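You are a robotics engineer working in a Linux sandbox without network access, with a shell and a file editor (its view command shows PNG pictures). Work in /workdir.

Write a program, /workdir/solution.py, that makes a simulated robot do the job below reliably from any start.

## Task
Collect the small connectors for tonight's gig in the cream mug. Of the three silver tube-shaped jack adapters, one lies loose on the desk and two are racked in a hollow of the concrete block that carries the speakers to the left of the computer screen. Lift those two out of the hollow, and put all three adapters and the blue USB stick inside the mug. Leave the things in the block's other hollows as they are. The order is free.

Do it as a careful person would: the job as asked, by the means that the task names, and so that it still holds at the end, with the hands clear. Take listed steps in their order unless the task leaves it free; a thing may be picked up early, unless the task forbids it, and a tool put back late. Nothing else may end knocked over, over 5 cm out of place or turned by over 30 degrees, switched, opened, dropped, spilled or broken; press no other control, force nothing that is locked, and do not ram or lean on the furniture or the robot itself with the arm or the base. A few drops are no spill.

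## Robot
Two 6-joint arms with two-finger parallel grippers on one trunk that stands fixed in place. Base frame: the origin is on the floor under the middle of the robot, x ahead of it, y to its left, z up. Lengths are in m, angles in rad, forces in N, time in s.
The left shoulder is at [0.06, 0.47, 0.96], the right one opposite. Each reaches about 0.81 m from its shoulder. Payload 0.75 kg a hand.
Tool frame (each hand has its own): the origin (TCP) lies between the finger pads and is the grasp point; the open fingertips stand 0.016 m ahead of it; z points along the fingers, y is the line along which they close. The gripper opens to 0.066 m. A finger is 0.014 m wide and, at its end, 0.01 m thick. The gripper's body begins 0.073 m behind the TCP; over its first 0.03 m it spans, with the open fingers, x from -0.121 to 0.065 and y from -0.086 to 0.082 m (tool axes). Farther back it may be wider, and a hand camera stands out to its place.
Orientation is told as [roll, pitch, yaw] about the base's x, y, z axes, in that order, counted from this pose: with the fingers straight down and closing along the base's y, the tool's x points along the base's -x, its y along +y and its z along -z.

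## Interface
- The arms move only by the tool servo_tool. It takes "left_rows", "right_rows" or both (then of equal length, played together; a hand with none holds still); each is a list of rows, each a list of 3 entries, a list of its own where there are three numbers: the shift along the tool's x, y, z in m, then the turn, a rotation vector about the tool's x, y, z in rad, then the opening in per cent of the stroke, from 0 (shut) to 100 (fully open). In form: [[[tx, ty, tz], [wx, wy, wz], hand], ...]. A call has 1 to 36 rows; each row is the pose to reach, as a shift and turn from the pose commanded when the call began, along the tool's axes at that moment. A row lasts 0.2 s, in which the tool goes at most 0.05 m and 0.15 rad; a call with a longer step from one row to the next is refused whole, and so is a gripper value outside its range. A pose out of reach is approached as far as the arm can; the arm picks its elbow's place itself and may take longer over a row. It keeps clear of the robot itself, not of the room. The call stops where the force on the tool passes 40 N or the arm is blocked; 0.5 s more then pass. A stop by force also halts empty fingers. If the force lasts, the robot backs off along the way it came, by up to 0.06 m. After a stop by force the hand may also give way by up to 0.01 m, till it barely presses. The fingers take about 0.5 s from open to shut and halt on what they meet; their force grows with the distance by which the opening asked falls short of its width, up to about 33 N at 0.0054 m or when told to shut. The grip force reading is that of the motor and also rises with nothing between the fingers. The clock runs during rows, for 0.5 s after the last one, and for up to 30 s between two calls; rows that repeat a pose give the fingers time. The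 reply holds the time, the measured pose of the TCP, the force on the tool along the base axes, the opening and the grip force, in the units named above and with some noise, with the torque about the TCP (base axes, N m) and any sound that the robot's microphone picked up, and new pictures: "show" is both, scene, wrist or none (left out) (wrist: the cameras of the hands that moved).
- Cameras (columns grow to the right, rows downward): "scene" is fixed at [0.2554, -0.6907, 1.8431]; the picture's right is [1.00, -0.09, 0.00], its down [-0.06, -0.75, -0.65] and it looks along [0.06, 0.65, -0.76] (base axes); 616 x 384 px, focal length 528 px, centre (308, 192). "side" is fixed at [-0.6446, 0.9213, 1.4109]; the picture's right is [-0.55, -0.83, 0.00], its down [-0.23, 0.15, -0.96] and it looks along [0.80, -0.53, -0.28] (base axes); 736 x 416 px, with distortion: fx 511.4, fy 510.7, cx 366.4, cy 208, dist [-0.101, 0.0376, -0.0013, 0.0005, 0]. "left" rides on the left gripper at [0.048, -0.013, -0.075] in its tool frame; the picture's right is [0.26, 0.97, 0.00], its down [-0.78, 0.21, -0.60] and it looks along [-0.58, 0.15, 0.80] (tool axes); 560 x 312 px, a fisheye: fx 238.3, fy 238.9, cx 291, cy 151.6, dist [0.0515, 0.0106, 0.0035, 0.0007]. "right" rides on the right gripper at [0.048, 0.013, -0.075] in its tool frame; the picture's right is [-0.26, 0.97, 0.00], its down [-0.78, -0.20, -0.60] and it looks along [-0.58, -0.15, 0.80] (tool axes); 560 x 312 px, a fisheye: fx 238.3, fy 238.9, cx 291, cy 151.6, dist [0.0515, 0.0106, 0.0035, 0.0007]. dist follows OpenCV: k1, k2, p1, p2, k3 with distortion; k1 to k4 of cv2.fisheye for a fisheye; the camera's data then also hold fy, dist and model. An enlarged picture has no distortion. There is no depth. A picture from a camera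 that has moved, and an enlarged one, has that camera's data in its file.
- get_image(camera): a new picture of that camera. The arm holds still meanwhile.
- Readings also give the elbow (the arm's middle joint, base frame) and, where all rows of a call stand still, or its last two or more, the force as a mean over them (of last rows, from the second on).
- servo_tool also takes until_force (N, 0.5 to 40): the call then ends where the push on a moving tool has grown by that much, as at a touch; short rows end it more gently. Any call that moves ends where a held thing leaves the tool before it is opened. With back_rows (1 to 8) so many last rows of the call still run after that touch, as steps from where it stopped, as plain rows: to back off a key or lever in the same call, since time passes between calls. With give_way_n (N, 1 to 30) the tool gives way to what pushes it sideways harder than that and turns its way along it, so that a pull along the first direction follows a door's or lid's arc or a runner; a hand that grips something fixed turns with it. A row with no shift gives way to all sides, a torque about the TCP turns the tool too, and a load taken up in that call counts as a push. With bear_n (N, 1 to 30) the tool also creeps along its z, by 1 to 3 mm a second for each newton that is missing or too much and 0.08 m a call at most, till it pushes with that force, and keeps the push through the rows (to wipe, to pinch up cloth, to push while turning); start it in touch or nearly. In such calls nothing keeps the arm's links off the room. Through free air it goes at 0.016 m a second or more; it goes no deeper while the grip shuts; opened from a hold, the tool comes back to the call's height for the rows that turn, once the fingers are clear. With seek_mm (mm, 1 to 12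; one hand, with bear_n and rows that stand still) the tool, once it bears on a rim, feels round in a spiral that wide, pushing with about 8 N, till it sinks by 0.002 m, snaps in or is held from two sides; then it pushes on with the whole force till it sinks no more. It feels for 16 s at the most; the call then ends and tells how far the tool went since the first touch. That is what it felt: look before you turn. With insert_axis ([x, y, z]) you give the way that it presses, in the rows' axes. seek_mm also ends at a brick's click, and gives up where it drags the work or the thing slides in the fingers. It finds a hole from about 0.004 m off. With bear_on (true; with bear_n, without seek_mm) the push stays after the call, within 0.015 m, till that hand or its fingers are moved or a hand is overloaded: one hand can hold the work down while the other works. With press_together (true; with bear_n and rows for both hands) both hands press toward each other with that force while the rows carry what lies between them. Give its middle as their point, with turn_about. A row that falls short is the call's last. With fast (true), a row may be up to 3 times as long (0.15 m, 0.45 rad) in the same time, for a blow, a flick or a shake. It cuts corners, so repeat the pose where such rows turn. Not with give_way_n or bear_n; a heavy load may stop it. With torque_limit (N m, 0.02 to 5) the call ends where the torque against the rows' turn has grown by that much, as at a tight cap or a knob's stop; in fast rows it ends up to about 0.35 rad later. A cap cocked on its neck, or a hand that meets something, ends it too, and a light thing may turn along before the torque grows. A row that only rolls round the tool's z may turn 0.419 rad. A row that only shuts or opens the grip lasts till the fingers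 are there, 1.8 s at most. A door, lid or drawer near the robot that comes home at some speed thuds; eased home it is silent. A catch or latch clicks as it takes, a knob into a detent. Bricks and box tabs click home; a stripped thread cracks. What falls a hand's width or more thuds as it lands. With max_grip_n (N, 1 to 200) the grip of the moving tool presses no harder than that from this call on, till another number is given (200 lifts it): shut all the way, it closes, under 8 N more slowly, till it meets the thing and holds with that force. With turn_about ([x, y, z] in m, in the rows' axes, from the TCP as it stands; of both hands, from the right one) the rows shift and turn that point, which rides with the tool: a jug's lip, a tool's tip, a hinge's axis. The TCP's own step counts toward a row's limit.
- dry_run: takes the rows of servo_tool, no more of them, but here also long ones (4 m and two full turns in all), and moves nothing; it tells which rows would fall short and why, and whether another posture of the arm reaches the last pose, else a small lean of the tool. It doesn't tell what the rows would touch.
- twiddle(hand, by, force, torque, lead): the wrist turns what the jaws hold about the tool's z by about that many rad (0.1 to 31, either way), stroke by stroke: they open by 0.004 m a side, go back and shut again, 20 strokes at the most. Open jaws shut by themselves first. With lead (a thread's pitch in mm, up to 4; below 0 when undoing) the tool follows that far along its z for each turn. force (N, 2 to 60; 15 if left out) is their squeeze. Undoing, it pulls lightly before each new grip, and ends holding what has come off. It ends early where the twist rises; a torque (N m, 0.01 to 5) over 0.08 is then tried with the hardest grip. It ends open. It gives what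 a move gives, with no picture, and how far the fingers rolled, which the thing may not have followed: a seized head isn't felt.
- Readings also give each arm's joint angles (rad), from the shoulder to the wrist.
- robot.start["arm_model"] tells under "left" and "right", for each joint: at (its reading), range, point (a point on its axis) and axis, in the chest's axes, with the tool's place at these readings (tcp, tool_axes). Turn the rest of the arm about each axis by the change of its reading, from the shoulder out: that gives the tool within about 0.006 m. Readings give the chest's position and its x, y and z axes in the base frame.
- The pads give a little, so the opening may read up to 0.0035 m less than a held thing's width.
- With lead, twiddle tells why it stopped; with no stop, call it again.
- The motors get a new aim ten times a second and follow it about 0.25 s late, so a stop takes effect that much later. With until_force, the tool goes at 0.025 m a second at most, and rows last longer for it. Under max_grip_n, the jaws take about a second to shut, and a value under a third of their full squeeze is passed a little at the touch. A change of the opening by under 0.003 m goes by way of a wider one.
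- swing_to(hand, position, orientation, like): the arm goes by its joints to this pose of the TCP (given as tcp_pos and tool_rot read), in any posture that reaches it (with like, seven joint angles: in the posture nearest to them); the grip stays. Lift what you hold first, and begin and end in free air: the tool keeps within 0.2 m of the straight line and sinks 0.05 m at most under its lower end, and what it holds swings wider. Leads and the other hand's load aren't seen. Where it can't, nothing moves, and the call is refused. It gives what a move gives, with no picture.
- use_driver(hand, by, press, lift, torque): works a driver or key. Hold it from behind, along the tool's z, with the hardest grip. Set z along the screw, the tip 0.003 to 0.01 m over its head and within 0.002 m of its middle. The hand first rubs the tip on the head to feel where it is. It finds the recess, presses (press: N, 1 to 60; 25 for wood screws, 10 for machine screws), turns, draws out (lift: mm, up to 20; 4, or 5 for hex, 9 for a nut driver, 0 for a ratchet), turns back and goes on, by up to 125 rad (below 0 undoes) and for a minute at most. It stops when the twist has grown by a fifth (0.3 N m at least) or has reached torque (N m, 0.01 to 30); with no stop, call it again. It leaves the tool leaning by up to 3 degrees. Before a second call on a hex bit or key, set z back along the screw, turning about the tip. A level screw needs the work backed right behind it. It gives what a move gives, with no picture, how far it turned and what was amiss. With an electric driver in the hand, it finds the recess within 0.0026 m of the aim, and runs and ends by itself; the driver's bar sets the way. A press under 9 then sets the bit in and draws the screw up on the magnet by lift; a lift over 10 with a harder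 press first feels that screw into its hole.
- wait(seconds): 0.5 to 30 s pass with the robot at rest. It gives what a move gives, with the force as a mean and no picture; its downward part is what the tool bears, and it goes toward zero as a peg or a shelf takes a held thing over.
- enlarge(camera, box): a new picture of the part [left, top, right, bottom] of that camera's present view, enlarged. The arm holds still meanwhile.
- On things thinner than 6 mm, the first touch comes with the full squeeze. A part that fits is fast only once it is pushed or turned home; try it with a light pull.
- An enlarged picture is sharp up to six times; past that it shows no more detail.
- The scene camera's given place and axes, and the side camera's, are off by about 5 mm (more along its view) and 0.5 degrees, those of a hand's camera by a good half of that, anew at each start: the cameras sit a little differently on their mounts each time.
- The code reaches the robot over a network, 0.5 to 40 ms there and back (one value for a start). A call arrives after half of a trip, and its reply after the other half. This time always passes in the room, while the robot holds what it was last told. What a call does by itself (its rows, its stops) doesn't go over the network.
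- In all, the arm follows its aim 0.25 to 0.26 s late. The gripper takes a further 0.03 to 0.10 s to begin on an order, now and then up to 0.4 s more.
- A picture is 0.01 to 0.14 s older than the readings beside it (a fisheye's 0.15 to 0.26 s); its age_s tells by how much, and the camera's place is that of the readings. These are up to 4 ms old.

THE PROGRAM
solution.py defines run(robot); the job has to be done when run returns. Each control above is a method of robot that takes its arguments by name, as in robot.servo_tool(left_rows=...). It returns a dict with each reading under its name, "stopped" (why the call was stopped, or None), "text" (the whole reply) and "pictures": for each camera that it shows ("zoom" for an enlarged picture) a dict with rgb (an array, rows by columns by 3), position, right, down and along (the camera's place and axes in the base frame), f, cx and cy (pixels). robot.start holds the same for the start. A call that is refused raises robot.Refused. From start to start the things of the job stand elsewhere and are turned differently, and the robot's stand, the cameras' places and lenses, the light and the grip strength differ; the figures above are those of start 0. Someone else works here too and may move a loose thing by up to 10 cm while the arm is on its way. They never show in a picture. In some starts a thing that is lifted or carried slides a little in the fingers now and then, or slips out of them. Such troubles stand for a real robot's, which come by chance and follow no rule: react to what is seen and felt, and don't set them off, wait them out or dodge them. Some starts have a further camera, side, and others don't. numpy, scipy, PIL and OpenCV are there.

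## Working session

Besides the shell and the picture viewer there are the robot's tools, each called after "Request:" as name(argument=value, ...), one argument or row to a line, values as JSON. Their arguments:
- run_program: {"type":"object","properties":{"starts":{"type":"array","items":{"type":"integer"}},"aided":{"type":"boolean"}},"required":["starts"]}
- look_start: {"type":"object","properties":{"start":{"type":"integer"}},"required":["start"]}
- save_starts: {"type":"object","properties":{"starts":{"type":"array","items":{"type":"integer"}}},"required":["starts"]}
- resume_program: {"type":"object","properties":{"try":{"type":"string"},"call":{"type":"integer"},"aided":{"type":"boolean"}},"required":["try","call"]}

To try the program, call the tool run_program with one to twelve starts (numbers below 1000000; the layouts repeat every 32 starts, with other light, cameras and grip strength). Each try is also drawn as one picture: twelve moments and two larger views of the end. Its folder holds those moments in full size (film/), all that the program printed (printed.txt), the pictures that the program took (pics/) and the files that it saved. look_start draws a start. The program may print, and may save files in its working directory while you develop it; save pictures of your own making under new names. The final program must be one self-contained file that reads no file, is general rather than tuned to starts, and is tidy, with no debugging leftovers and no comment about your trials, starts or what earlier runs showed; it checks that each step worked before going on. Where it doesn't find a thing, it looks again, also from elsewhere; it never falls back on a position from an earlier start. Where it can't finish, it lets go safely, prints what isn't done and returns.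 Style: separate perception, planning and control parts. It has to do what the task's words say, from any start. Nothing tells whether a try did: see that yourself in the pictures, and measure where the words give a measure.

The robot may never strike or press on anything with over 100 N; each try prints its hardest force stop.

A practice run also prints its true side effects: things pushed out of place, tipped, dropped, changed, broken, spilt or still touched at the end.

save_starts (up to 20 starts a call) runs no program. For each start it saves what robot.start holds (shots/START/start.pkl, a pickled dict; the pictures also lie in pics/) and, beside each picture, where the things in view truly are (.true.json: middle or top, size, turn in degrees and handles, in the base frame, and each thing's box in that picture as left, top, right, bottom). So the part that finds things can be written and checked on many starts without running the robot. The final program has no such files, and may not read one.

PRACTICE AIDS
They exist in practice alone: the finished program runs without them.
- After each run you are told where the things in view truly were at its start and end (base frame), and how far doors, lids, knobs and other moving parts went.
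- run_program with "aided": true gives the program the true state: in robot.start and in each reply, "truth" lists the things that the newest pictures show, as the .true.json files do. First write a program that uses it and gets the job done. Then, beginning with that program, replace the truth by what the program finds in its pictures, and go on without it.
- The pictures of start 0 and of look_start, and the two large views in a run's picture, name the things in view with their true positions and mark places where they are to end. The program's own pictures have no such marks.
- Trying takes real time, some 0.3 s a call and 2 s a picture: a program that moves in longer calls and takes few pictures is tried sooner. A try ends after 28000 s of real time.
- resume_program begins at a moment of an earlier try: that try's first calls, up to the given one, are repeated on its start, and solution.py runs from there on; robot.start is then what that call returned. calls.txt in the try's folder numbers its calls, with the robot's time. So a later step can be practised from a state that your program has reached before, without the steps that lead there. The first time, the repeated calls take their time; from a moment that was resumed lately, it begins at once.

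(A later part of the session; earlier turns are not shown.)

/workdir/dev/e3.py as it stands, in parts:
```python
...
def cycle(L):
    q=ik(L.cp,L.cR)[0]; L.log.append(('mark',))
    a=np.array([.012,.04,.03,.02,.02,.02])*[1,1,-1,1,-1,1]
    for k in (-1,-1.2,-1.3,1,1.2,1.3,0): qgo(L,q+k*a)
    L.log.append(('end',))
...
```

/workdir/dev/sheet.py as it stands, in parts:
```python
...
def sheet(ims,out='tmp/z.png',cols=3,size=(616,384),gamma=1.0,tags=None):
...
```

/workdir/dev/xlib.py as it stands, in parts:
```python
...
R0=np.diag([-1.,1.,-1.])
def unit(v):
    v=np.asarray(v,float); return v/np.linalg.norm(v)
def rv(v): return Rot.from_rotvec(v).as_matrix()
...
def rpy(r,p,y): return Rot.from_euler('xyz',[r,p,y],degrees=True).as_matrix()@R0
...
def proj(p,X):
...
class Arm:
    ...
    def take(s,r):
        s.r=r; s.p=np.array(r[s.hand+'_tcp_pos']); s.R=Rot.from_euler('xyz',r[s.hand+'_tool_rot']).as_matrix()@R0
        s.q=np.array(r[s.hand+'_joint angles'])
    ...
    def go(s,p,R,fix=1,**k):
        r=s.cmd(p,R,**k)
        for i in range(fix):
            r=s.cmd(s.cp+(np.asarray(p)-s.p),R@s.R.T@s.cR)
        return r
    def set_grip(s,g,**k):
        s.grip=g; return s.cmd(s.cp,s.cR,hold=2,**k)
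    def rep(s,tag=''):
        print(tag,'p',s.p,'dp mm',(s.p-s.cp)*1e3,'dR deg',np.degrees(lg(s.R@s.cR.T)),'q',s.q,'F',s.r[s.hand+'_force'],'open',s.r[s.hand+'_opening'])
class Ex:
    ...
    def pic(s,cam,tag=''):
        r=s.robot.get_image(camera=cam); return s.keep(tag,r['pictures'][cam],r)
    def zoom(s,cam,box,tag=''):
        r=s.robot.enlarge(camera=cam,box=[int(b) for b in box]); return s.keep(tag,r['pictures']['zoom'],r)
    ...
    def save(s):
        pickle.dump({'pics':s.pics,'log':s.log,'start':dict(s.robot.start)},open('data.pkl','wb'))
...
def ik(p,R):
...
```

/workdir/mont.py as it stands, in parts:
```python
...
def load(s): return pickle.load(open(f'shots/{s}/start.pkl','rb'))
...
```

```bash
cd /workdir; cat > dev/xvis.py <<'E'
from scipy.optimize import least_squares
from scipy.ndimage import map_coordinates,gaussian_filter
def rrect(hw,hh,r,step=.002):
    pts=[]
    for k,(sx,sy) in enumerate(((1,1),(-1,1),(-1,-1),(1,-1))):
        for a in np.linspace(k*np.pi/2,(k+1)*np.pi/2,50): pts.append([sx*(hw-r)+r*np.cos(a),sy*(hh-r)+r*np.sin(a)])
    pts=np.array(pts+pts[:1]); s=np.r_[0,np.cumsum(np.linalg.norm(np.diff(pts,axis=0),axis=1))]
    t=np.arange(0,s[-1],step); f=lambda t:np.column_stack([np.interp(t%s[-1],s,pts[:,0]),np.interp(t%s[-1],s,pts[:,1])])
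    T=f(t+1e-4)-f(t-1e-4); T/=np.linalg.norm(T,axis=1)[:,None]
    return f(t),np.column_stack([T[:,1],-T[:,0]])
def block_pts(O,az=np.radians(28)):
    U=np.array([np.sin(az),-np.cos(az),0]); V=np.array([0,0,1.]); P=[];N=[]
    for c,hw in ((0,.0407),(.1082,.0425),(.2173,.0412)):
        p,n=rrect(hw,.0249,.0167); P.append(O+(p[:,:1]+c)*U+p[:,1:]*V); N.append(n[:,:1]*U+n[:,1:]*V)
    return np.vstack(P),np.vstack(N)
def moved(p,x,pivot):
    R=rv(x[:3]); q=dict(p); q['position']=pivot+R@(p['position']-pivot)+x[3:6]
    for k in('right','down','along'): q[k]=R@p[k]
    return q
def fit_cam(p,P,N,x,pivot,ranges=(6,4,2,1.5)):
    im=gaussian_filter(np.log(p['rgb'][...,0]+8.),.7)
    for rg in ranges:
        q=moved(p,x,pivot); a=proj(q,P); t=np.cross(N,np.cross(N[0],N[8])); t/=np.linalg.norm(t,axis=1)[:,None]
        tt=proj(q,P+t*1e-4)-a; n=np.column_stack([tt[:,1],-tt[:,0]]); n/=np.linalg.norm(n,axis=1)[:,None]
        n*=np.sign(((proj(q,P+N*1e-4)-a)*n).sum(1))[:,None]
        s=np.arange(-rg-1,rg+1.01,.25); S=a[:,None]+s[None,:,None]*n[:,None]
        v=map_coordinates(im,[S[...,1],S[...,0]],order=3,mode='nearest'); g=(v[:,8:]-v[:,:-8]); k=g.argmax(1); off=s[4:-4][k]; w=np.clip(g.max(1)/.15,0,1)*(k>0)*(k<g.shape[1]-1)
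        tg=a+off[:,None]*n
        r=least_squares(lambda x:np.r_[w*((proj(moved(p,x,pivot),P)-tg)*n).sum(1),x[:3]/.1,x[3:]/.03],x,loss='cauchy',f_scale=max(.4,rg/4),x_scale=[.01]*3+[.002]*3); x=r.x
    return x,np.mean((abs(r.fun[:-6])<.7)&(w>.3))
def coarse(p,P,N,pivot):
    im=gaussian_filter(np.log(p['rgb'][...,0]+8.),1.5); gy,gx=np.gradient(im); best=(-1e9,)
    for rot in np.radians([-4,0,4]):
      for sc in (-.012,0,.012):
        x=np.r_[p['along']*rot,p['along']*sc]; q=moved(p,x,p['position']); a=proj(q,P); n=proj(q,P+N*1e-4)-a; n/=np.linalg.norm(n,axis=1)[:,None]
        for dx in range(-30,31,2):
          for dy in range(-30,31,2):
            u=np.clip(a[:,0]+dx,0,559).astype(int); v=np.clip(a[:,1]+dy,0,311).astype(int)
            s=np.clip(gx[v,u]*n[:,0]+gy[v,u]*n[:,1],-.05,.05).sum()
            if s>best[0]: best=(s,a+[dx,dy])
    return least_squares(lambda x:np.r_[(proj(moved(p,x,pivot),P)-best[1]).ravel(),x[:3]/.01,x[3:]/.002],np.zeros(6),x_scale=[.01]*3+[.002]*3).x
E
cat > tmp/t.py <<'E'
exec(open('dev/xlib.py').read()); exec(open('dev/xvis.py').read())
import sys; sys.path.insert(0,'dev'); from sheet import sheet
a=np.radians(28); n=np.array([np.cos(a),np.sin(a),0]); U=np.array([np.sin(a),-np.cos(a),0])
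ims=[]
for run,off,idx in (('005_start19',(.05,0),(4,6,8,10)),('006_start6',(.1,0),(0,1,2,3)),('006_start32',(0,0),(0,1,2,3)),('006_start48',(.1,.35),(0,1,2,3))):
    d=pickle.load(open(f'runs/{run}/data.pkl','rb')); O=np.array([.743+off[0],.219+off[1],1.019])-.13*n-.1069*U
    P,N=block_pts(O)
    for i in idx:
        p=d['pics'][i]; x=coarse(p,P,N,p['tcp']); x,q=fit_cam(p,P,N,x,p['tcp'])
        print(run,p['tag'],'rot deg base',np.round(np.degrees(x[:3]),1),'tool',np.round(np.degrees(p['R'].T@x[:3]),1),'shift mm',np.round(x[3:]*1e3,1),'tool',np.round(p['R'].T@x[3:]*1e3,1),round(q,2))
        im=cv2.resize(p['rgb'],None,fx=2,fy=2)
        for u in proj(moved(p,x,p['tcp']),P): cv2.circle(im,tuple(np.round(u*2+.5).astype(int)),1,(0,255,0),-1)
        ims.append(im[:400,100:800])
sheet(ims,cols=4,size=(460,263))
E
python3 tmp/t.py
```

```text
005_start19 view0.2 rot deg base [-3.   9.3  0.5] tool [-0.9  9.7  1.4] shift mm [ 8.1 15.2 16.8] tool [-20.6   9.8   7.7] 0.85
005_start19 view0.12 rot deg base [0.6 1.3 0.9] tool [-1.2  0.9  0.8] shift mm [ 1.2 12.7 -9.1] tool [ 6.3 10.6  9.7] 0.62
005_start19 view0.06 rot deg base [0.1 1.7 1. ] tool [-1.3  1.5  0.5] shift mm [ 2.3 13.7 -6.6] tool [ 3.3 11.  10.2] 0.41
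005_start19 view0.04 rot deg base [-0.1  1.6  0.5] tool [-0.8  1.4  0.4] shift mm [ 2.2 15.4 -6.2] tool [ 2.6 12.6 10.7] 0.33
006_start6 view0.2 rot deg base [-3.   6.8  0.2] tool [-0.5  7.4  0.2] shift mm [-3.1 -4.1 10.5] tool [ -3.2  -2.2 -11.1] 0.53
006_start6 view0.2 rot deg base [-0.5  5.2 -0.4] tool [-0.4  4.8  2. ] shift mm [-6.4  6.  -5. ] tool [ 5.9  8.2 -0.3] 0.74
006_start6 view0.1 rot deg base [-0.6  4.  -0.4] tool [-0.2  3.8  1.4] shift mm [-6.2  8.8 -8.3] tool [ 8.1 10.6  2.2] 0.72
006_start6 view0.055 rot deg base [-0.7  3.4 -0.7] tool [0.2 3.3 1.2] shift mm [-5.5  8.7 -8.4] tool [ 8.  10.2  2.8] 0.53
006_start32 view0.2 rot deg base [-4.6  4.6  2.7] tool [-0.3  6.3 -3.3] shift mm [-7.1 -5.5 17.9] tool [ -4.9  -1.5 -19.4] 0.41
006_start32 view0.2 rot deg base [-4.9  6.5  0.9] tool [-0.2  8.  -1.5] shift mm [-5.6  1.6 18.4] tool [-15.    4.2 -11.5] 0.81
006_start32 view0.1 rot deg base [-2.1  0.3  0.9] tool [-0.1  1.3 -2. ] shift mm [-10.1   0.4  -5.1] tool [ 8.3  5.1 -5.7] 0.75
006_start32 view0.055 rot deg base [-2.6  0.9  1. ] tool [-0.2  2.  -2.1] shift mm [-9.4  0.4 -4.5] tool [ 7.4  4.7 -5.5] 0.6
006_start48 view0.2 rot deg base [-2.2  4.1  1. ] tool [-0.6  4.6 -0.8] shift mm [ 2.7 -8.5 33.7] tool [-20.3  -8.7 -26.9] 0.49
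006_start48 view0.2 rot deg base [-3.   4.6 -2.7] tool [2.7 5.4 0.6] shift mm [-1.8 -7.3 25.4] tool [-20.9  -5.6 -15.3] 0.88
006_start48 view0.1 rot deg base [-0.2 -0.5 -2.6] tool [ 2.6 -0.4  0.7] shift mm [ -7.2 -11.    2.2] tool [  2.9  -6.4 -11.3] 0.75
006_start48 view0.055 rot deg base [ 0.1 -1.1 -2.6] tool [ 2.5 -1.   0.7] shift mm [ -6.  -11.    1.3] tool [  3.3  -7.  -10. ] 0.6
```

View /workdir/tmp/z.png

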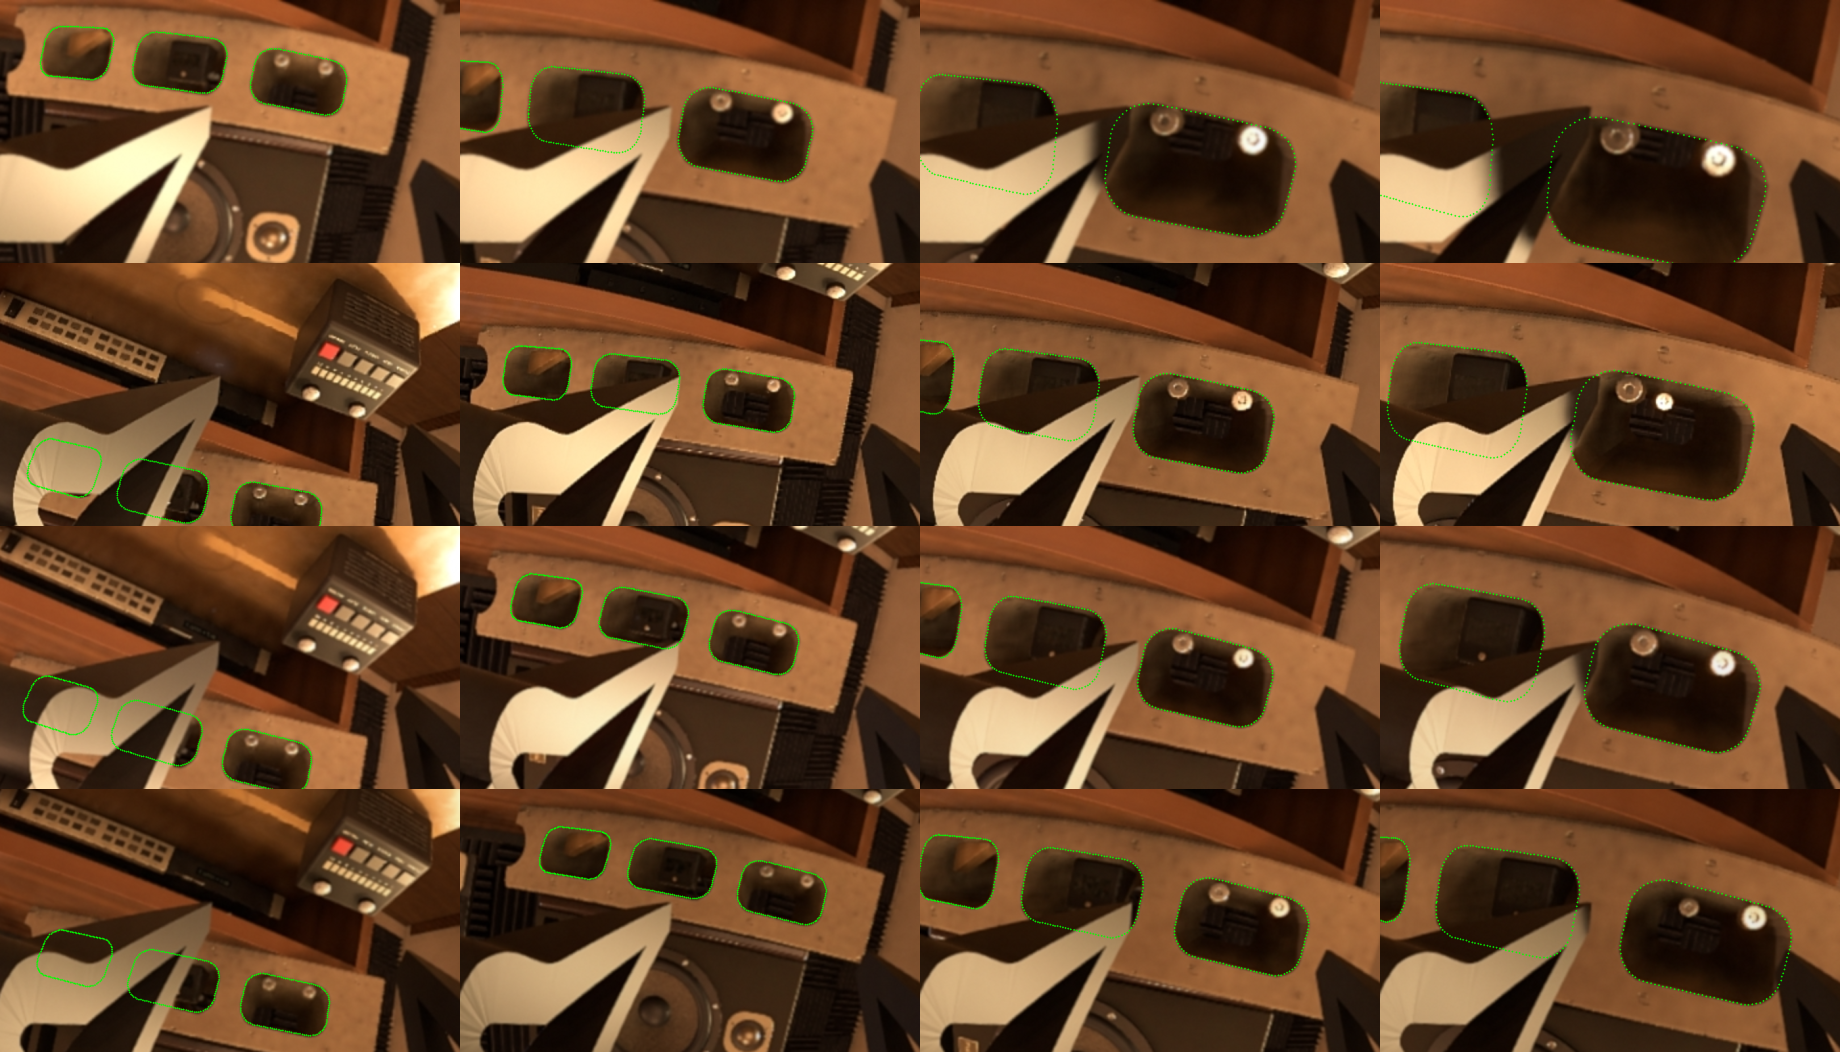

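```bash
cd /workdir
cat > dev/e4.py <<'E'
def run(robot):
    e=Ex(robot); L=e.L
    e.Rt.go([.25,-.55,1.15],rpy(0,0,0),fix=0)
    P=np.array([.3,.62,1.1]); R=rpy(0,-62,62)
    r=robot.swing_to(hand='left',position=list(P),orientation=[0,-np.radians(62),np.radians(62)]); L.take(r); L.cp,L.cR=P,R; L.rep('swing')
    cycle(L)
    for g in (100,60,30,0):
        L.set_grip(g); L.take(robot.wait(seconds=.5)); e.pic('left',f'g{g}')
        if g in(100,30,0): e.zoom('left',[200,30,380,150],f'z{g}')
    L.set_grip(100)
    e.save()
E
python3 - <<'E'
s=open('/workdir/dev/e3.py').read().split('def run')[0]
open('/workdir/dev/xlib.py','a').write(s)
E
cat dev/xlib.py dev/e4.py > solution.py
```

```text
(no output)
```

Request:
run_program(
  starts=[3,10,14],
)

```text
start 3: the program ran to its end; ended at 23 s after 25 calls; force stops 0; side effects: none; picture: runs/007_start3/film.png
truly, at the start (base frame, m): jack adapter middle [0.642, 0.283, 1.0], turned -58.0 degrees; mug middle [0.461, -0.057, 0.847], turned 33.0 degrees; jack adapter middle [0.664, 0.25, 1.0], turned -60.0 degrees; jack adapter middle [0.474, 0.13, 0.806], turned -90.0 degrees; usb stick middle [0.546, 0.07, 0.804], turned -90.0 degrees; ctrl key middle [0.44, -0.289, 0.807], slid to -0.0 (shut 0.0, open 0.002); fn key middle [0.439, -0.313, 0.807], slid to -0.0 (shut 0.0, open 0.002); shift key middle [0.458, -0.299, 0.809], slid to -0.0 (shut 0.0, open 0.002); alt key middle [0.439, -0.336, 0.807], slid to -0.0 (shut 0.0, open 0.002); caps key middle [0.476, -0.295, 0.81], slid to -0.0 (shut 0.0, open 0.002); z key middle [0.457, -0.329, 0.809], slid to -0.0 (shut 0.0, open 0.002); a key middle [0.475, -0.321, 0.81], slid to -0.0 (shut 0.0, open 0.002); x key middle [0.456, -0.348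, 0.809], slid to -0.0 (shut 0.0, open 0.002); tab key middle [0.494, -0.293, 0.812], slid to -0.0 (shut 0.0, open 0.002); s key middle [0.475, -0.339, 0.81], slid to -0.0 (shut 0.0, open 0.002); q key middle [0.493, -0.316, 0.812], slid to -0.0 (shut 0.0, open 0.002)
truly, at the end (base frame, m): jack adapter middle [0.642, 0.283, 1.0], turned -58.0 degrees; mug middle [0.461, -0.057, 0.847], turned 33.0 degrees; jack adapter middle [0.664, 0.25, 1.0], turned -60.0 degrees; jack adapter middle [0.474, 0.13, 0.806], turned -90.0 degrees; usb stick middle [0.546, 0.07, 0.804], turned -90.0 degrees; left key middle [0.433, -0.561, 0.807], slid to -0.0 (shut 0.0, open 0.002); down key middle [0.432, -0.58, 0.807], slid to -0.0 (shut 0.0, open 0.002); ctrl key middle [0.433, -0.529, 0.807], slid to -0.0 (shut 0.0, open 0.002); right key middle [0.432, -0.599, 0.807], slid to -0.0 (shut 0.0, open 0.002); menu key middle [0.434, -0.499, 0.807], slid to -0.0 (shut 0.0, open 0.002); pad 0 key middle [0.431, -0.631, 0.807], slid to -0.0 (shut 0.0, open 0.002); up key middle [0.45, -0.58, 0.809], slid to -0.0 (shut 0.0, open 0.002); shift key middle [0.452, -0.527, 0.809], slid to -0.0 (shut 0.0, open 0.002); alt key middle [0.435, -0.475, 0.807], slid to -0.0 (shut 0.0, open 0.002); pad 1 key middle [0.449, -0.622, 0.809], slid to -0.0 (shut 0.0, open 0.002); pad dot key middle [0.43, -0.659, 0.807], slid to -0.0 (shut 0.0, open 0.002)
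truly, parts that move: ctrl key slides from 0 (shut) to 2 (open) mm: -0 at the start, -0 to -0 on the way, -0 at the end; fn key slides from 0 (shut) to 2 (open) mm: -0 at the start, -0 to -0 on the way, -0 at the end; shift key slides from 0 (shut) to 2 (open) mm: -0 at the start, -0 to -0 on the way, -0 at the end; alt key slides from 0 (shut) to 2 (open) mm: -0 at the start, -0 to -0 on the way, -0 at the end; caps key slides from 0 (shut) to 2 (open) mm: -0 at the start, -0 to -0 on the way, -0 at the end; z key slides from 0 (shut) to 2 (open) mm: -0 at the start, -0 to -0 on the way, -0 at the end; a key slides from 0 (shut) to 2 (open) mm: -0 at the start, -0 to -0 on the way, -0 at the end; x key slides from 0 (shut) to 2 (open) mm: -0 at the start, -0 to -0 on the way, -0 at the end
swing p [0.3012 0.6202 1.0958] dp mm [ 1.2  0.2 -4.2] dR deg [-0.3967  1.0839  0.4881] q [ 0.035 -0.654  0.     2.365 -1.077  1.121  1.464] F [10.2, -1.0, 5.4] open 0.0658

start 10: the program ran to its end; ended at 24 s after 25 calls; force stops 0; side effects: none; picture: runs/007_start10/film.png
truly, at the start (base frame, m): jack adapter middle [0.642, 0.283, 1.0], turned -58.0 degrees; mug middle [0.428, 0.01, 0.847], turned -62.0 degrees; jack adapter middle [0.664, 0.25, 1.0], turned -60.0 degrees; jack adapter middle [0.474, 0.13, 0.806], turned -90.0 degrees; usb stick middle [0.546, 0.07, 0.804], turned -90.0 degrees; floor lamp switch middle [0.585, 0.93, 0.991], turned to 24.0 degrees (shut 0.0, open 24.0); piano e 2 key middle [0.392, -0.096, 0.73], turned to -0.0 degrees (shut 0.0, open 3.0); piano f 2 key middle [0.391, -0.119, 0.73], turned to -0.0 degrees (shut 0.0, open 3.0); piano d 2 key middle [0.393, -0.072, 0.731], turned to -0.0 degrees (shut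 0.0, open 3.0); piano g 2 key middle [0.392, -0.142, 0.73], turned to -0.0 degrees (shut 0.0, open 3.0); piano c 2 key middle [0.392, -0.048, 0.73], turned to -0.0 degrees (shut 0.0, open 3.0); ctrl key middle [0.44, -0.289, 0.807], slid to -0.0 (shut 0.0, open 0.002); piano a 2 key middle [0.392, -0.167, 0.73], turned to -0.0 degrees (shut 0.0, open 3.0); piano b 2 key middle [0.391, -0.19, 0.73], turned to -0.0 degrees (shut 0.0, open 3.0); fn key middle [0.439, -0.313, 0.807], slid to -0.0 (shut 0.0, open 0.002); shift key middle [0.458, -0.299, 0.809], slid to -0.0 (shut 0.0, open 0.002)
truly, at the end (base frame, m): jack adapter middle [0.642, 0.283, 1.0], turned -58.0 degrees; mug middle [0.428, 0.01, 0.847], turned -62.0 degrees; jack adapter middle [0.664, 0.25, 1.0], turned -60.0 degrees; jack adapter middle [0.474, 0.13, 0.806], turned -90.0 degrees; usb stick middle [0.546, 0.07, 0.804], turned -90.0 degrees; left key middle [0.433, -0.561, 0.807], slid to -0.0 (shut 0.0, open 0.002); down key middle [0.432, -0.58, 0.807], slid to -0.0 (shut 0.0, open 0.002); ctrl key middle [0.434, -0.529, 0.807], slid to -0.0 (shut 0.0, open 0.002); right key middle [0.432, -0.599, 0.807], slid to -0.0 (shut 0.0, open 0.002); menu key middle [0.434, -0.499, 0.807], slid to -0.0 (shut 0.0, open 0.002); pad 0 key middle [0.431, -0.631, 0.807], slid to -0.0 (shut 0.0, open 0.002); up key middle [0.45, -0.58, 0.809], slid to -0.0 (shut 0.0, open 0.002); shift key middle [0.452, -0.527, 0.809], slid to -0.0 (shut 0.0, open 0.002); alt key middle [0.435, -0.475, 0.807], slid to -0.0 (shut 0.0, open 0.002); pad dot key middle [0.43, -0.659, 0.807], slid to -0.0 (shut 0.0, open 0.002); pad 1 key middle [0.449, -0.622, 0.809], slid to -0.0 (shut 0.0, open 0.002)
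truly, parts that move: floor lamp switch turns from 0 (shut) to 24 (open) degrees: 24 at the start, 24 to 24 on the way, 24 at the end; piano e 2 key turns from 0 (shut) to 3 (open) degrees: -0 at the start, -0 to -0 on the way, -0 at the end; piano f 2 key turns from 0 (shut) to 3 (open) degrees: -0 at the start, -0 to -0 on the way, -0 at the end; piano d 2 key turns from 0 (shut) to 3 (open) degrees: -0 at the start, -0 to -0 on the way, -0 at the end; piano g 2 key turns from 0 (shut) to 3 (open) degrees: -0 at the start, -0 to -0 on the way, -0 at the end; piano c 2 key turns from 0 (shut) to 3 (open) degrees: -0 at the start, -0 to -0 on the way, -0 at the end; ctrl key slides from 0 (shut) to 2 (open) mm: -0 at the start, -0 to -0 on the way, -0 at the end; piano a 2 key turns from 0 (shut) to 3 (open) degrees: -0 at the start, -0 to -0 on the way, -0 at the end
swing p [0.3007 0.62   1.0954] dp mm [ 0.7  0.  -4.6] dR deg [-0.5439  1.169   0.2005] q [ 0.031 -0.66   0.     2.368 -1.073  1.115  1.459] F [9.7, -0.1, 5.2] open 0.0659

start 14: the program ran to its end; ended at 24 s after 25 calls; force stops 0; side effects: none; picture: runs/007_start14/film.png
truly, at the start (base frame, m): jack adapter middle [0.642, 0.283, 1.0], turned -58.0 degrees; mug middle [0.409, -0.044, 0.847], turned -131.0 degrees; jack adapter middle [0.664, 0.25, 1.0], turned -60.0 degrees; jack adapter middle [0.474, 0.13, 0.806], turned -90.0 degrees; usb stick middle [0.546, 0.07, 0.804], turned -90.0 degrees; ctrl key middle [0.44, -0.289, 0.807], slid to -0.0 (shut 0.0, open 0.002); fn key middle [0.439, -0.313, 0.807], slid to -0.0 (shut 0.0, open 0.002); shift key middle [0.458, -0.299, 0.809], slid to -0.0 (shut 0.0, open 0.002); caps key middle [0.476, -0.295, 0.81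], slid to -0.0 (shut 0.0, open 0.002); alt key middle [0.439, -0.336, 0.807], slid to -0.0 (shut 0.0, open 0.002); tab key middle [0.494, -0.293, 0.812], slid to -0.0 (shut 0.0, open 0.002); z key middle [0.457, -0.329, 0.809], slid to -0.0 (shut 0.0, open 0.002); a key middle [0.475, -0.321, 0.81], slid to -0.0 (shut 0.0, open 0.002); interface mute button middle [0.575, -0.164, 0.836], slid to -0.0 (shut 0.0, open 0.002); interface link button middle [0.575, -0.129, 0.836], slid to -0.0 (shut 0.0, open 0.002); tick key middle [0.512, -0.289, 0.814], slid to -0.0 (shut 0.0, open 0.002)
truly, at the end (base frame, m): jack adapter middle [0.642, 0.283, 1.0], turned -58.0 degrees; mug middle [0.409, -0.044, 0.847], turned -131.0 degrees; jack adapter middle [0.664, 0.25, 1.0], turned -60.0 degrees; jack adapter middle [0.474, 0.13, 0.806], turned -90.0 degrees; usb stick middle [0.546, 0.07, 0.804], turned -90.0 degrees; left key middle [0.433, -0.561, 0.807], slid to -0.0 (shut 0.0, open 0.002); down key middle [0.432, -0.58, 0.807], slid to -0.0 (shut 0.0, open 0.002); ctrl key middle [0.434, -0.529, 0.807], slid to -0.0 (shut 0.0, open 0.002); right key middle [0.432, -0.599, 0.807], slid to -0.0 (shut 0.0, open 0.002); menu key middle [0.434, -0.499, 0.807], slid to -0.0 (shut 0.0, open 0.002); pad 0 key middle [0.431, -0.631, 0.807], slid to -0.0 (shut 0.0, open 0.002); up key middle [0.45, -0.58, 0.809], slid to -0.0 (shut 0.0, open 0.002); shift key middle [0.452, -0.527, 0.809], slid to -0.0 (shut 0.0, open 0.002); alt key middle [0.435, -0.475, 0.807], slid to -0.0 (shut 0.0, open 0.002); pad 1 key middle [0.449, -0.622, 0.809], slid to -0.0 (shut 0.0, open 0.002); pad dot key middle [0.43, -0.659, 0.807], slid to -0.0 (shut 0.0, open 0.002)
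truly, parts that move: ctrl key slides from 0 (shut) to 2 (open) mm: -0 at the start, -0 to -0 on the way, -0 at the end; fn key slides from 0 (shut) to 2 (open) mm: -0 at the start, -0 to -0 on the way, -0 at the end; shift key slides from 0 (shut) to 2 (open) mm: -0 at the start, -0 to -0 on the way, -0 at the end; caps key slides from 0 (shut) to 2 (open) mm: -0 at the start, -0 to -0 on the way, -0 at the end; alt key slides from 0 (shut) to 2 (open) mm: -0 at the start, -0 to -0 on the way, -0 at the end; tab key slides from 0 (shut) to 2 (open) mm: -0 at the start, -0 to -0 on the way, -0 at the end; z key slides from 0 (shut) to 2 (open) mm: -0 at the start, -0 to -0 on the way, -0 at the end; a key slides from 0 (shut) to 2 (open) mm: -0 at the start, -0 to -0 on the way, -0 at the end
swing p [0.3008 0.62   1.095 ] dp mm [ 0.8  0.  -5. ] dR deg [-0.3112  1.3531  0.5331] q [ 0.035 -0.653  0.     2.367 -1.079  1.122  1.464] F [10.4, -1.2, 4.2] open 0.0657
```

```bash
cd /workdir; cat > tmp/t.py <<'E'
exec(open('dev/xlib.py').read())
import sys; sys.path.insert(0,'dev'); from sheet import sheet
for s in (3,10,14):
    d=pickle.load(open(f'runs/007_start{s}/data.pkl','rb')); cyc=[]; 
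    for l in d['log']:
        if l[0]=='mark': cyc=[]
        elif l[0]=='q':
            r=l[4]; Rr=Rot.from_euler('xyz',r['left_tool_rot']).as_matrix()@R0
            qm=ik(r['left_tcp_pos'],Rr)[0]; qc=ik(l[2],l[3])[0]
            cyc.append((qc-qm,qm))
        elif l[0]=='end':
            o=np.array([c[0] for c in cyc])*1e3; sg=np.array([1,1,-1,1,-1,1])
            print(' q',np.round(cyc[0][1],2),'band',np.round((o[3:6].mean(0)-o[:3].mean(0))/2*sg,1),'centre',np.round((o[3:6].mean(0)+o[:3].mean(0))/2,1))
    print([(p['tag'],p['open']) for p in d['pics']])
d=pickle.load(open(f'runs/007_start10/data.pkl','rb')); P=d['pics']
sheet([P[i]['rgb'] for i in (0,3,1,4)],cols=2,size=(900,560),gamma=.55)
E
python3 tmp/t.py
```

```text
 q [ 0.03 -0.7   2.4  -1.1   1.13  1.45] band [ 4.3  6.8  8.8  3.1 -0.9  1.5] centre [-0.2 -4.5 -8.2 -6.4  2.  -0. ]
[('g100', 0.0658), ('z100', 0.0658), ('g60', 0.0399), ('g30', 0.02), ('z30', 0.02), ('g0', 0.0), ('z0', 0.0)]
 q [ 0.03 -0.7   2.4  -1.1   1.14  1.46] band [ 2.1  9.9  7.9  2.4 -0.9  2.7] centre [-1.3 -2.  -9.6 -5.9 -1.5  0.4]
[('g100', 0.0659), ('z100', 0.0659), ('g60', 0.0398), ('g30', 0.02), ('z30', 0.02), ('g0', 0.0001), ('z0', 0.0001)]
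 q [ 0.03 -0.69  2.4  -1.1   1.13  1.45] band [-0.9  9.2  6.7  4.1  3.9  0.4] centre [ 1.4 -6.5 -5.7 -6.5  0.9  1.5]
[('g100', 0.0657), ('z100', 0.0657), ('g60', 0.04), ('g30', 0.0198), ('z30', 0.0198), ('g0', 0.0), ('z0', 0.0)]
```

View /workdir/tmp/z.png

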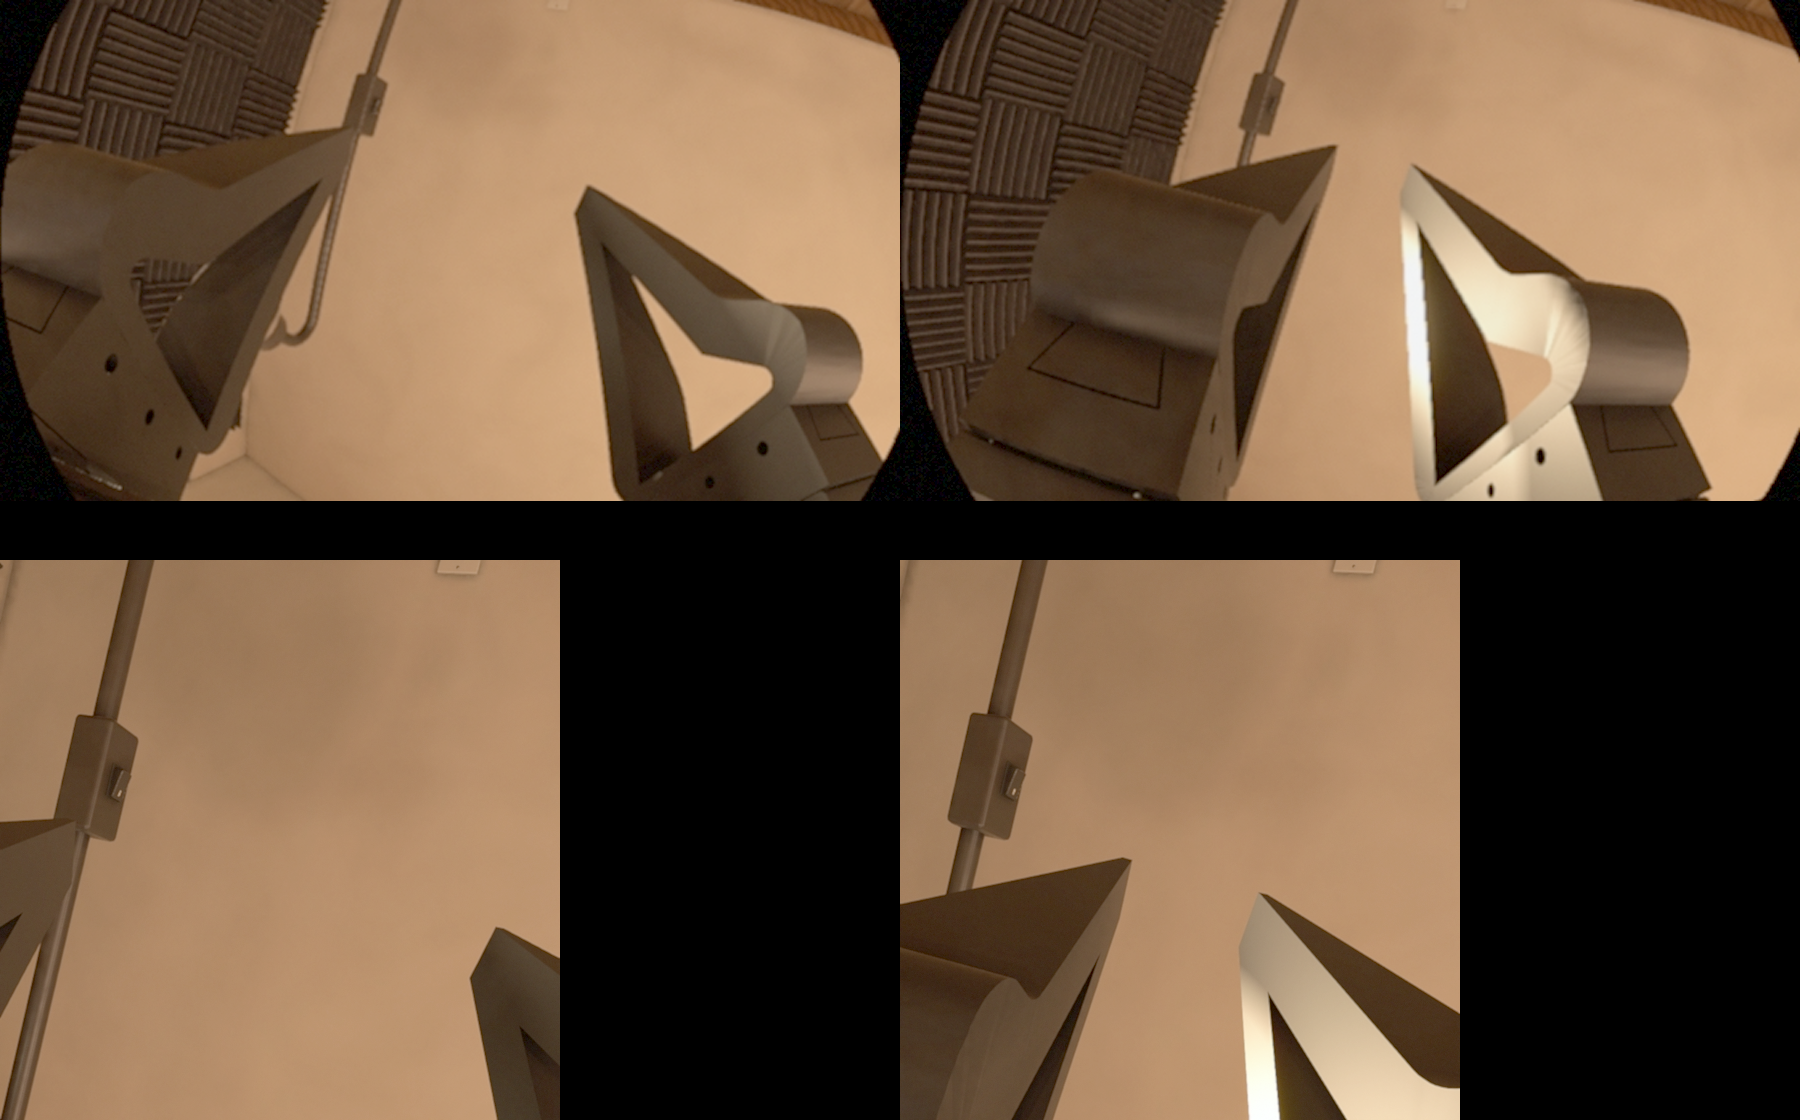

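```bash
cd /workdir; cat > tmp/t.py <<'E'
exec(open('dev/xlib.py').read()); exec(open('dev/xvis.py').read())
import sys; sys.path.insert(0,'dev'); from sheet import sheet
# camera in the tool frame
def toolcam(p):
    q=dict(p); R=p['R']; q['position']=R.T@(p['position']-p['tcp'])
    for k in('right','down','along'): q[k]=R.T@p[k]
    return q
pics=[]
for k,s in enumerate((3,10,14)):
    for p in pickle.load(open(f'runs/007_start{s}/data.pkl','rb'))['pics']:
        q=toolcam(p); q['k']=k; pics.append(q)
print(np.mean([p['position'] for p in pics],0),[np.mean([p[k] for p in pics],0) for k in('right','down','along')],np.std([p['position'] for p in pics],0))
cm={k:np.mean([p[k] for p in pics],0) for k in('position','right','down','along')}
for p in pics: p.update(cm); p['im']=gaussian_filter(p['rgb'].astype(float)**.5,(.7,.7,0))
names='x0 w0 m s t0 k xb db rb g0 m2'.split()
th0=np.array([0,.005,.28,.087,.0012,.33,.019,.066,.009,0,.28])
def edges(th,g,sg):
    x0,w0,m,s,t0,k,xb,db,rb,g0,m2=th; yi=lambda d:g/2+g0+s*d; out=[]
    d=np.linspace(.002,.028,16); out.append(np.column_stack([x0+w0+m*d,sg*(yi(d)+t0+k*d),.016-d]))
    if sg>0 or g>.015:
        d=np.linspace(.002,.055,24); out.append(np.column_stack([x0-w0-m2*d,sg*yi(d),.016-d]))
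    if g>.03 or (sg>0 and g>.01):
        x=np.linspace(-.7,.7,5)*w0; out.append(np.column_stack([x0+x,0*x+sg*yi(0),0*x+.016]))
    if g<.01: out=out[:1]
    return out
def bump(th,g,sg,cam):
    x0,w0,m,s,t0,k,xb,db,rb,g0,m2=th; c=np.array([x0+xb,.016-db]); v=cam[[0,2]]-c; a=np.arctan2(v[1],v[0])+np.arccos(rb/np.linalg.norm(v))
    y=g/2+np.linspace(.017,.022,5); return np.column_stack([0*y+c[0]+rb*np.cos(a),sg*y,0*y+c[1]+rb*np.sin(a)])
def model(x,p,usebump):
    th=x[:11]; q=moved(p,x[11+6*p['k']:17+6*p['k']],p['position']); E=[]
    for sg in(1,-1):
        E+=edges(th,p['open'],sg)
        if usebump and (sg>0 or p['open']<.05): E.append(bump(th,p['open'],sg,q['position']))
    return [proj(q,e) for e in E]
x=np.r_[th0,np.zeros(18)]
def sample(p,E,rg):
    a=np.vstack(E); t=np.vstack([np.gradient(e,axis=0) for e in E]); t/=np.linalg.norm(t,axis=1)[:,None]; n=np.column_stack([t[:,1],-t[:,0]])
    sc=p['f']/238; s=np.arange(-rg*sc-1,rg*sc+1.01,.25); S=a[:,None]+s[None,:,None]*n[:,None]
    v=np.stack([map_coordinates(p['im'][...,c],[S[...,1],S[...,0]],order=1,mode='nearest') for c in range(3)],-1); g=np.linalg.norm(v[:,8:]-v[:,:-8],axis=2); k=g.argmax(1)
    H,W=p['rgb'].shape[:2]; ok=(a[:,0]>3)&(a[:,0]<W-3)&(a[:,1]>3)&(a[:,1]<H-3)
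    return a+s[4:-4][k][:,None]*n,n,np.clip(g.max(1)/2,0,1)*ok*(k>0)*(k<g.shape[1]-1)/sc**.5
sig=np.array([.003,.002,.1,.05,.002,.1,.004,.004,.002,.0005,.1])
for it,rg in enumerate((12,9,6,5,4,3,2,1.5,1.2)):
    ub=it>2; T=[sample(p,model(x,p,ub),rg*(1)) for p in pics]
    f=lambda x:np.concatenate([w*((np.vstack(model(x,p,ub))-tg)*n).sum(1) for p,(tg,n,w) in zip(pics,T)]+[.3*(x[:11]-th0)/sig,.3*x[11:]/np.tile([.005]*3+[.003]*3,3),[(x[2]-x[10])*100]])
    r=least_squares(f,x,loss='cauchy',f_scale=max(.4,rg/3),x_scale=np.r_[sig,[.003]*18],max_nfev=8); x=r.x
print(dict(zip(names,np.round(x[:11],5)))); print(x[11:].reshape(3,6)*1e3,np.median(abs(r.fun)))
ims=[]
for p in [pics[i] for i in (7,10,14,11,16,19)]:
    im=cv2.resize(p['rgb'],None,fx=2,fy=2)
    for u in np.vstack(model(x,p,True)): cv2.circle(im,tuple(np.round(u*2+.5).astype(int)),2,(0,255,0),-1)
    ims.append(im)
sheet(ims,cols=2,size=(800,446),gamma=.7)
E
python3 tmp/t.py
```

```text
[ 0.0486 -0.0128 -0.0745] [array([ 0.2565,  0.9665, -0.0001]), array([-0.7758,  0.2059, -0.5964]), array([-0.5764,  0.1531,  0.8027])] [0.0003 0.0004 0.0005]
{'x0': np.float64(0.00336), 'w0': np.float64(0.00518), 'm': np.float64(0.24575), 's': np.float64(0.09541), 't0': np.float64(-0.00051), 'k': np.float64(0.25563), 'xb': np.float64(0.02786), 'db': np.float64(0.07938), 'rb': np.float64(0.00824), 'g0': np.float64(8e-05), 'm2': np.float64(0.3014)}
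[[ 10.5569 -50.957   27.0609  -0.63     3.8673   5.0463]
 [ 28.5795 -16.0914   8.1676   0.1122   3.6869  -4.002 ]
 [ 33.3002   1.7019   5.2252  -1.7471   2.4491   2.5586]] 0.08680859940526232
```

View /workdir/tmp/z.png

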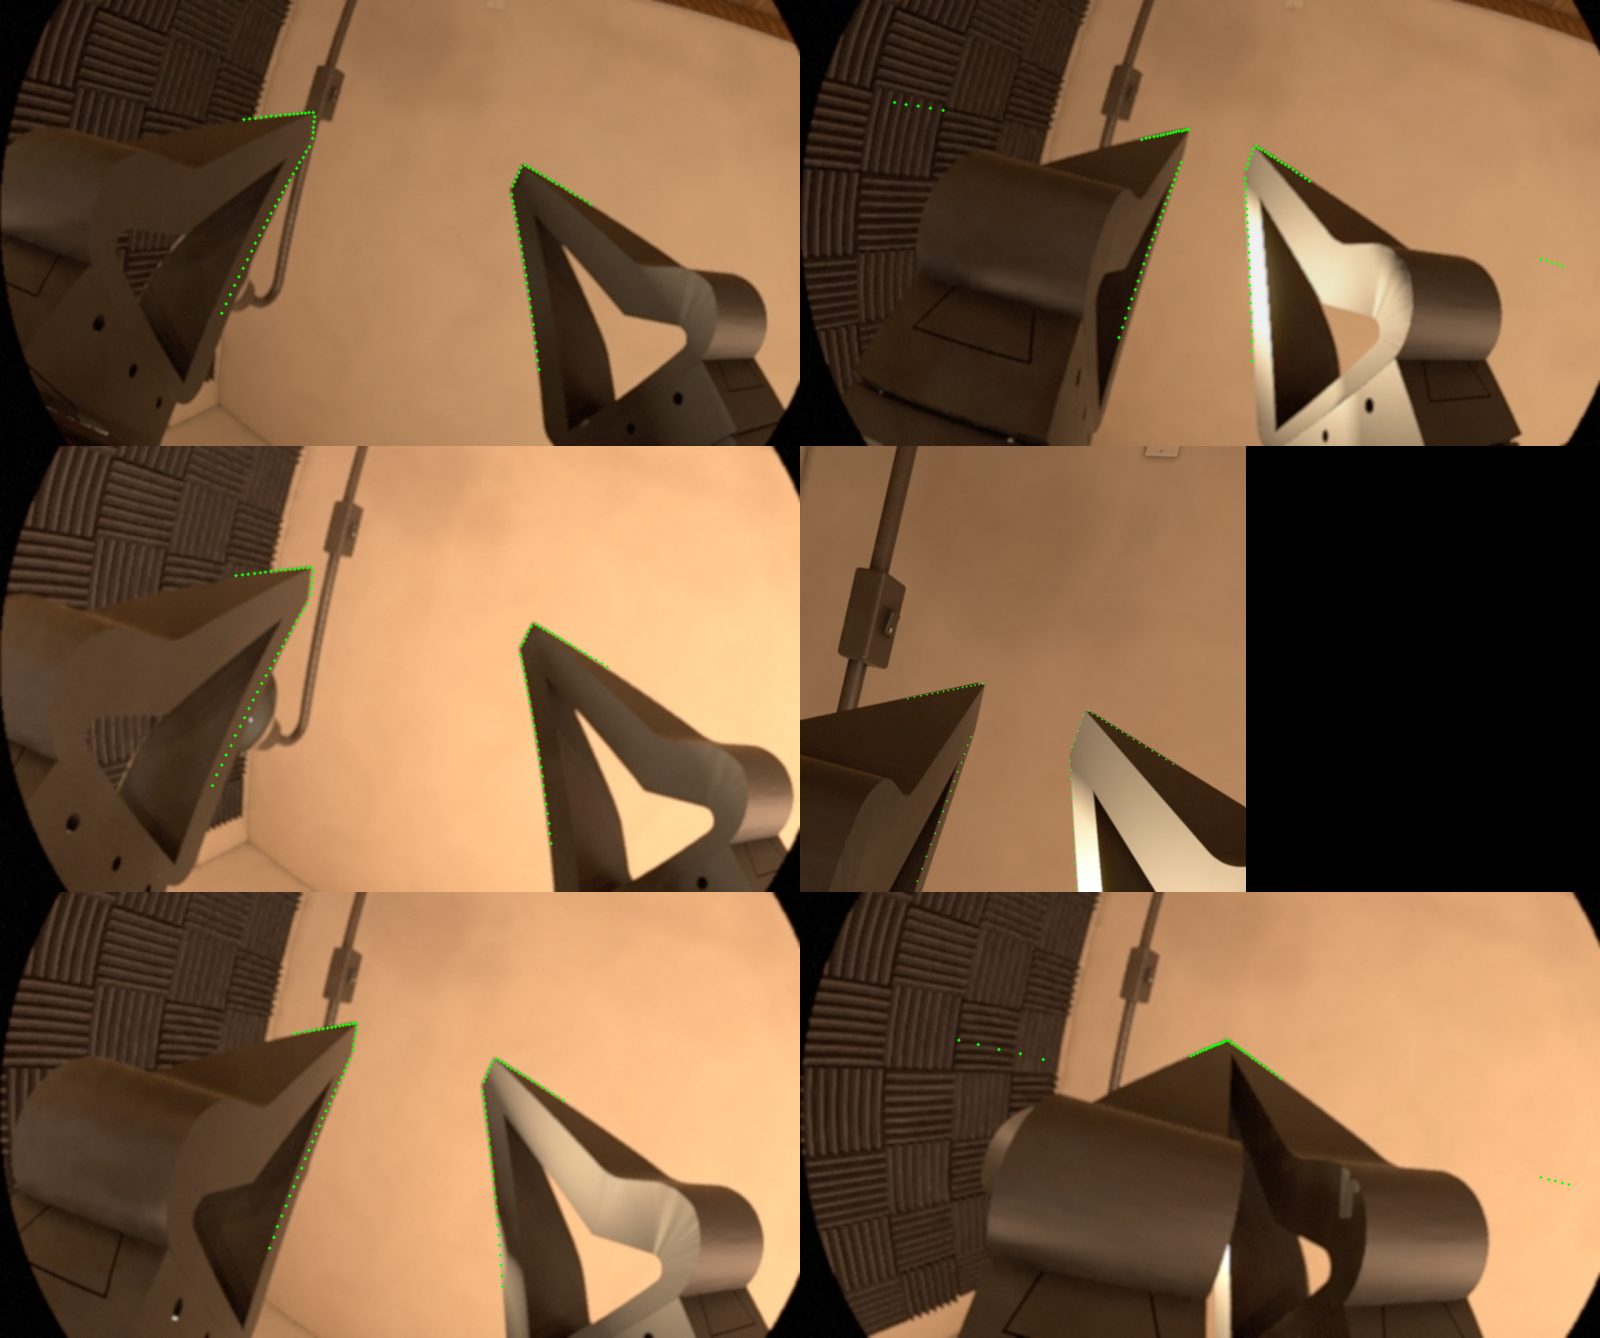

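```bash
cd /workdir; cat >> dev/xvis.py <<'E'
def rect(p,O,U,V,us,vs):
    uu,vv=np.meshgrid(us,vs); X=O+uu[...,None]*U+vv[...,None]*V
    m=proj(p,X.reshape(-1,3)).reshape(*uu.shape,2).astype(np.float32)
    return cv2.remap(p['rgb'],m[...,0],m[...,1],cv2.INTER_CUBIC)
def grid(im,us,vs,step=.01,lab=1):
    im=im.copy(); ov=im.copy()
    for u in np.arange(np.ceil(min(us)/step),max(us)/step)*step:
        x=int(round((u-us[0])/(us[1]-us[0]))); cv2.line(ov,(x,0),(x,im.shape[0]),(0,255,255)); 
        if round(u/step)%lab==0: cv2.putText(im,f'{u*1e3:.0f}',(x-8,10),0,.35,(0,255,0))
    for v in np.arange(np.ceil(min(vs)/step),max(vs)/step)*step:
        y=int(round((v-vs[0])/(vs[1]-vs[0]))); cv2.line(ov,(0,y),(im.shape[1],y),(0,255,255)); 
        if round(v/step)%lab==0: cv2.putText(im,f'{v*1e3:.0f}',(0,y),0,.35,(0,255,0))
    return cv2.addWeighted(im,.8,ov,.2,0)
E
cat > tmp/t.py <<'E'
exec(open('dev/xlib.py').read()); exec(open('dev/xvis.py').read())
d=pickle.load(open(f'runs/004_start6/data.pkl','rb')); P={p['tag']:p for p in d['pics']}
o=[]
for tag,ax,off in (('part180',0,.010),('part90',1,-.012)):
    p=P[tag]; R=p['R']; v=R.T@unit(p['tcp']-p['position']); print(tag,v)
    O=p['tcp']+(R[:,1]*-np.sign(v[1])*off if ax==0 else R[:,0]*off*np.sign(v[0]))
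    us=np.arange(-.085,.035,.000143); vs=np.arange(-.04,.04,.000143)
    o.append(grid((255*(rect(p,O,R[:,2],R[:,ax],us,vs)/255)**.6).astype(np.uint8),us,vs))
o2=[]
for tag,ax in (('body180',0),('body90',1)):
    p=P[tag]; R=p['R']; us=np.arange(-.32,.04,.000429); vs=np.arange(-.13,.1,.000429)
    o2.append(grid((255*(rect(p,p['tcp'],R[:,2],R[:,ax],us,vs)/255)**.6).astype(np.uint8),us,vs,.02)[:,:840])
cv2.imwrite('tmp/z.png',np.vstack([np.hstack([a[:,:840] for a in o]),np.hstack(o2)])[:,:,::-1])
E
python3 tmp/t.py
```

```text
part180 [-0.0121 -0.9987 -0.0502]
part90 [ 0.9989 -0.0162 -0.0442]
```

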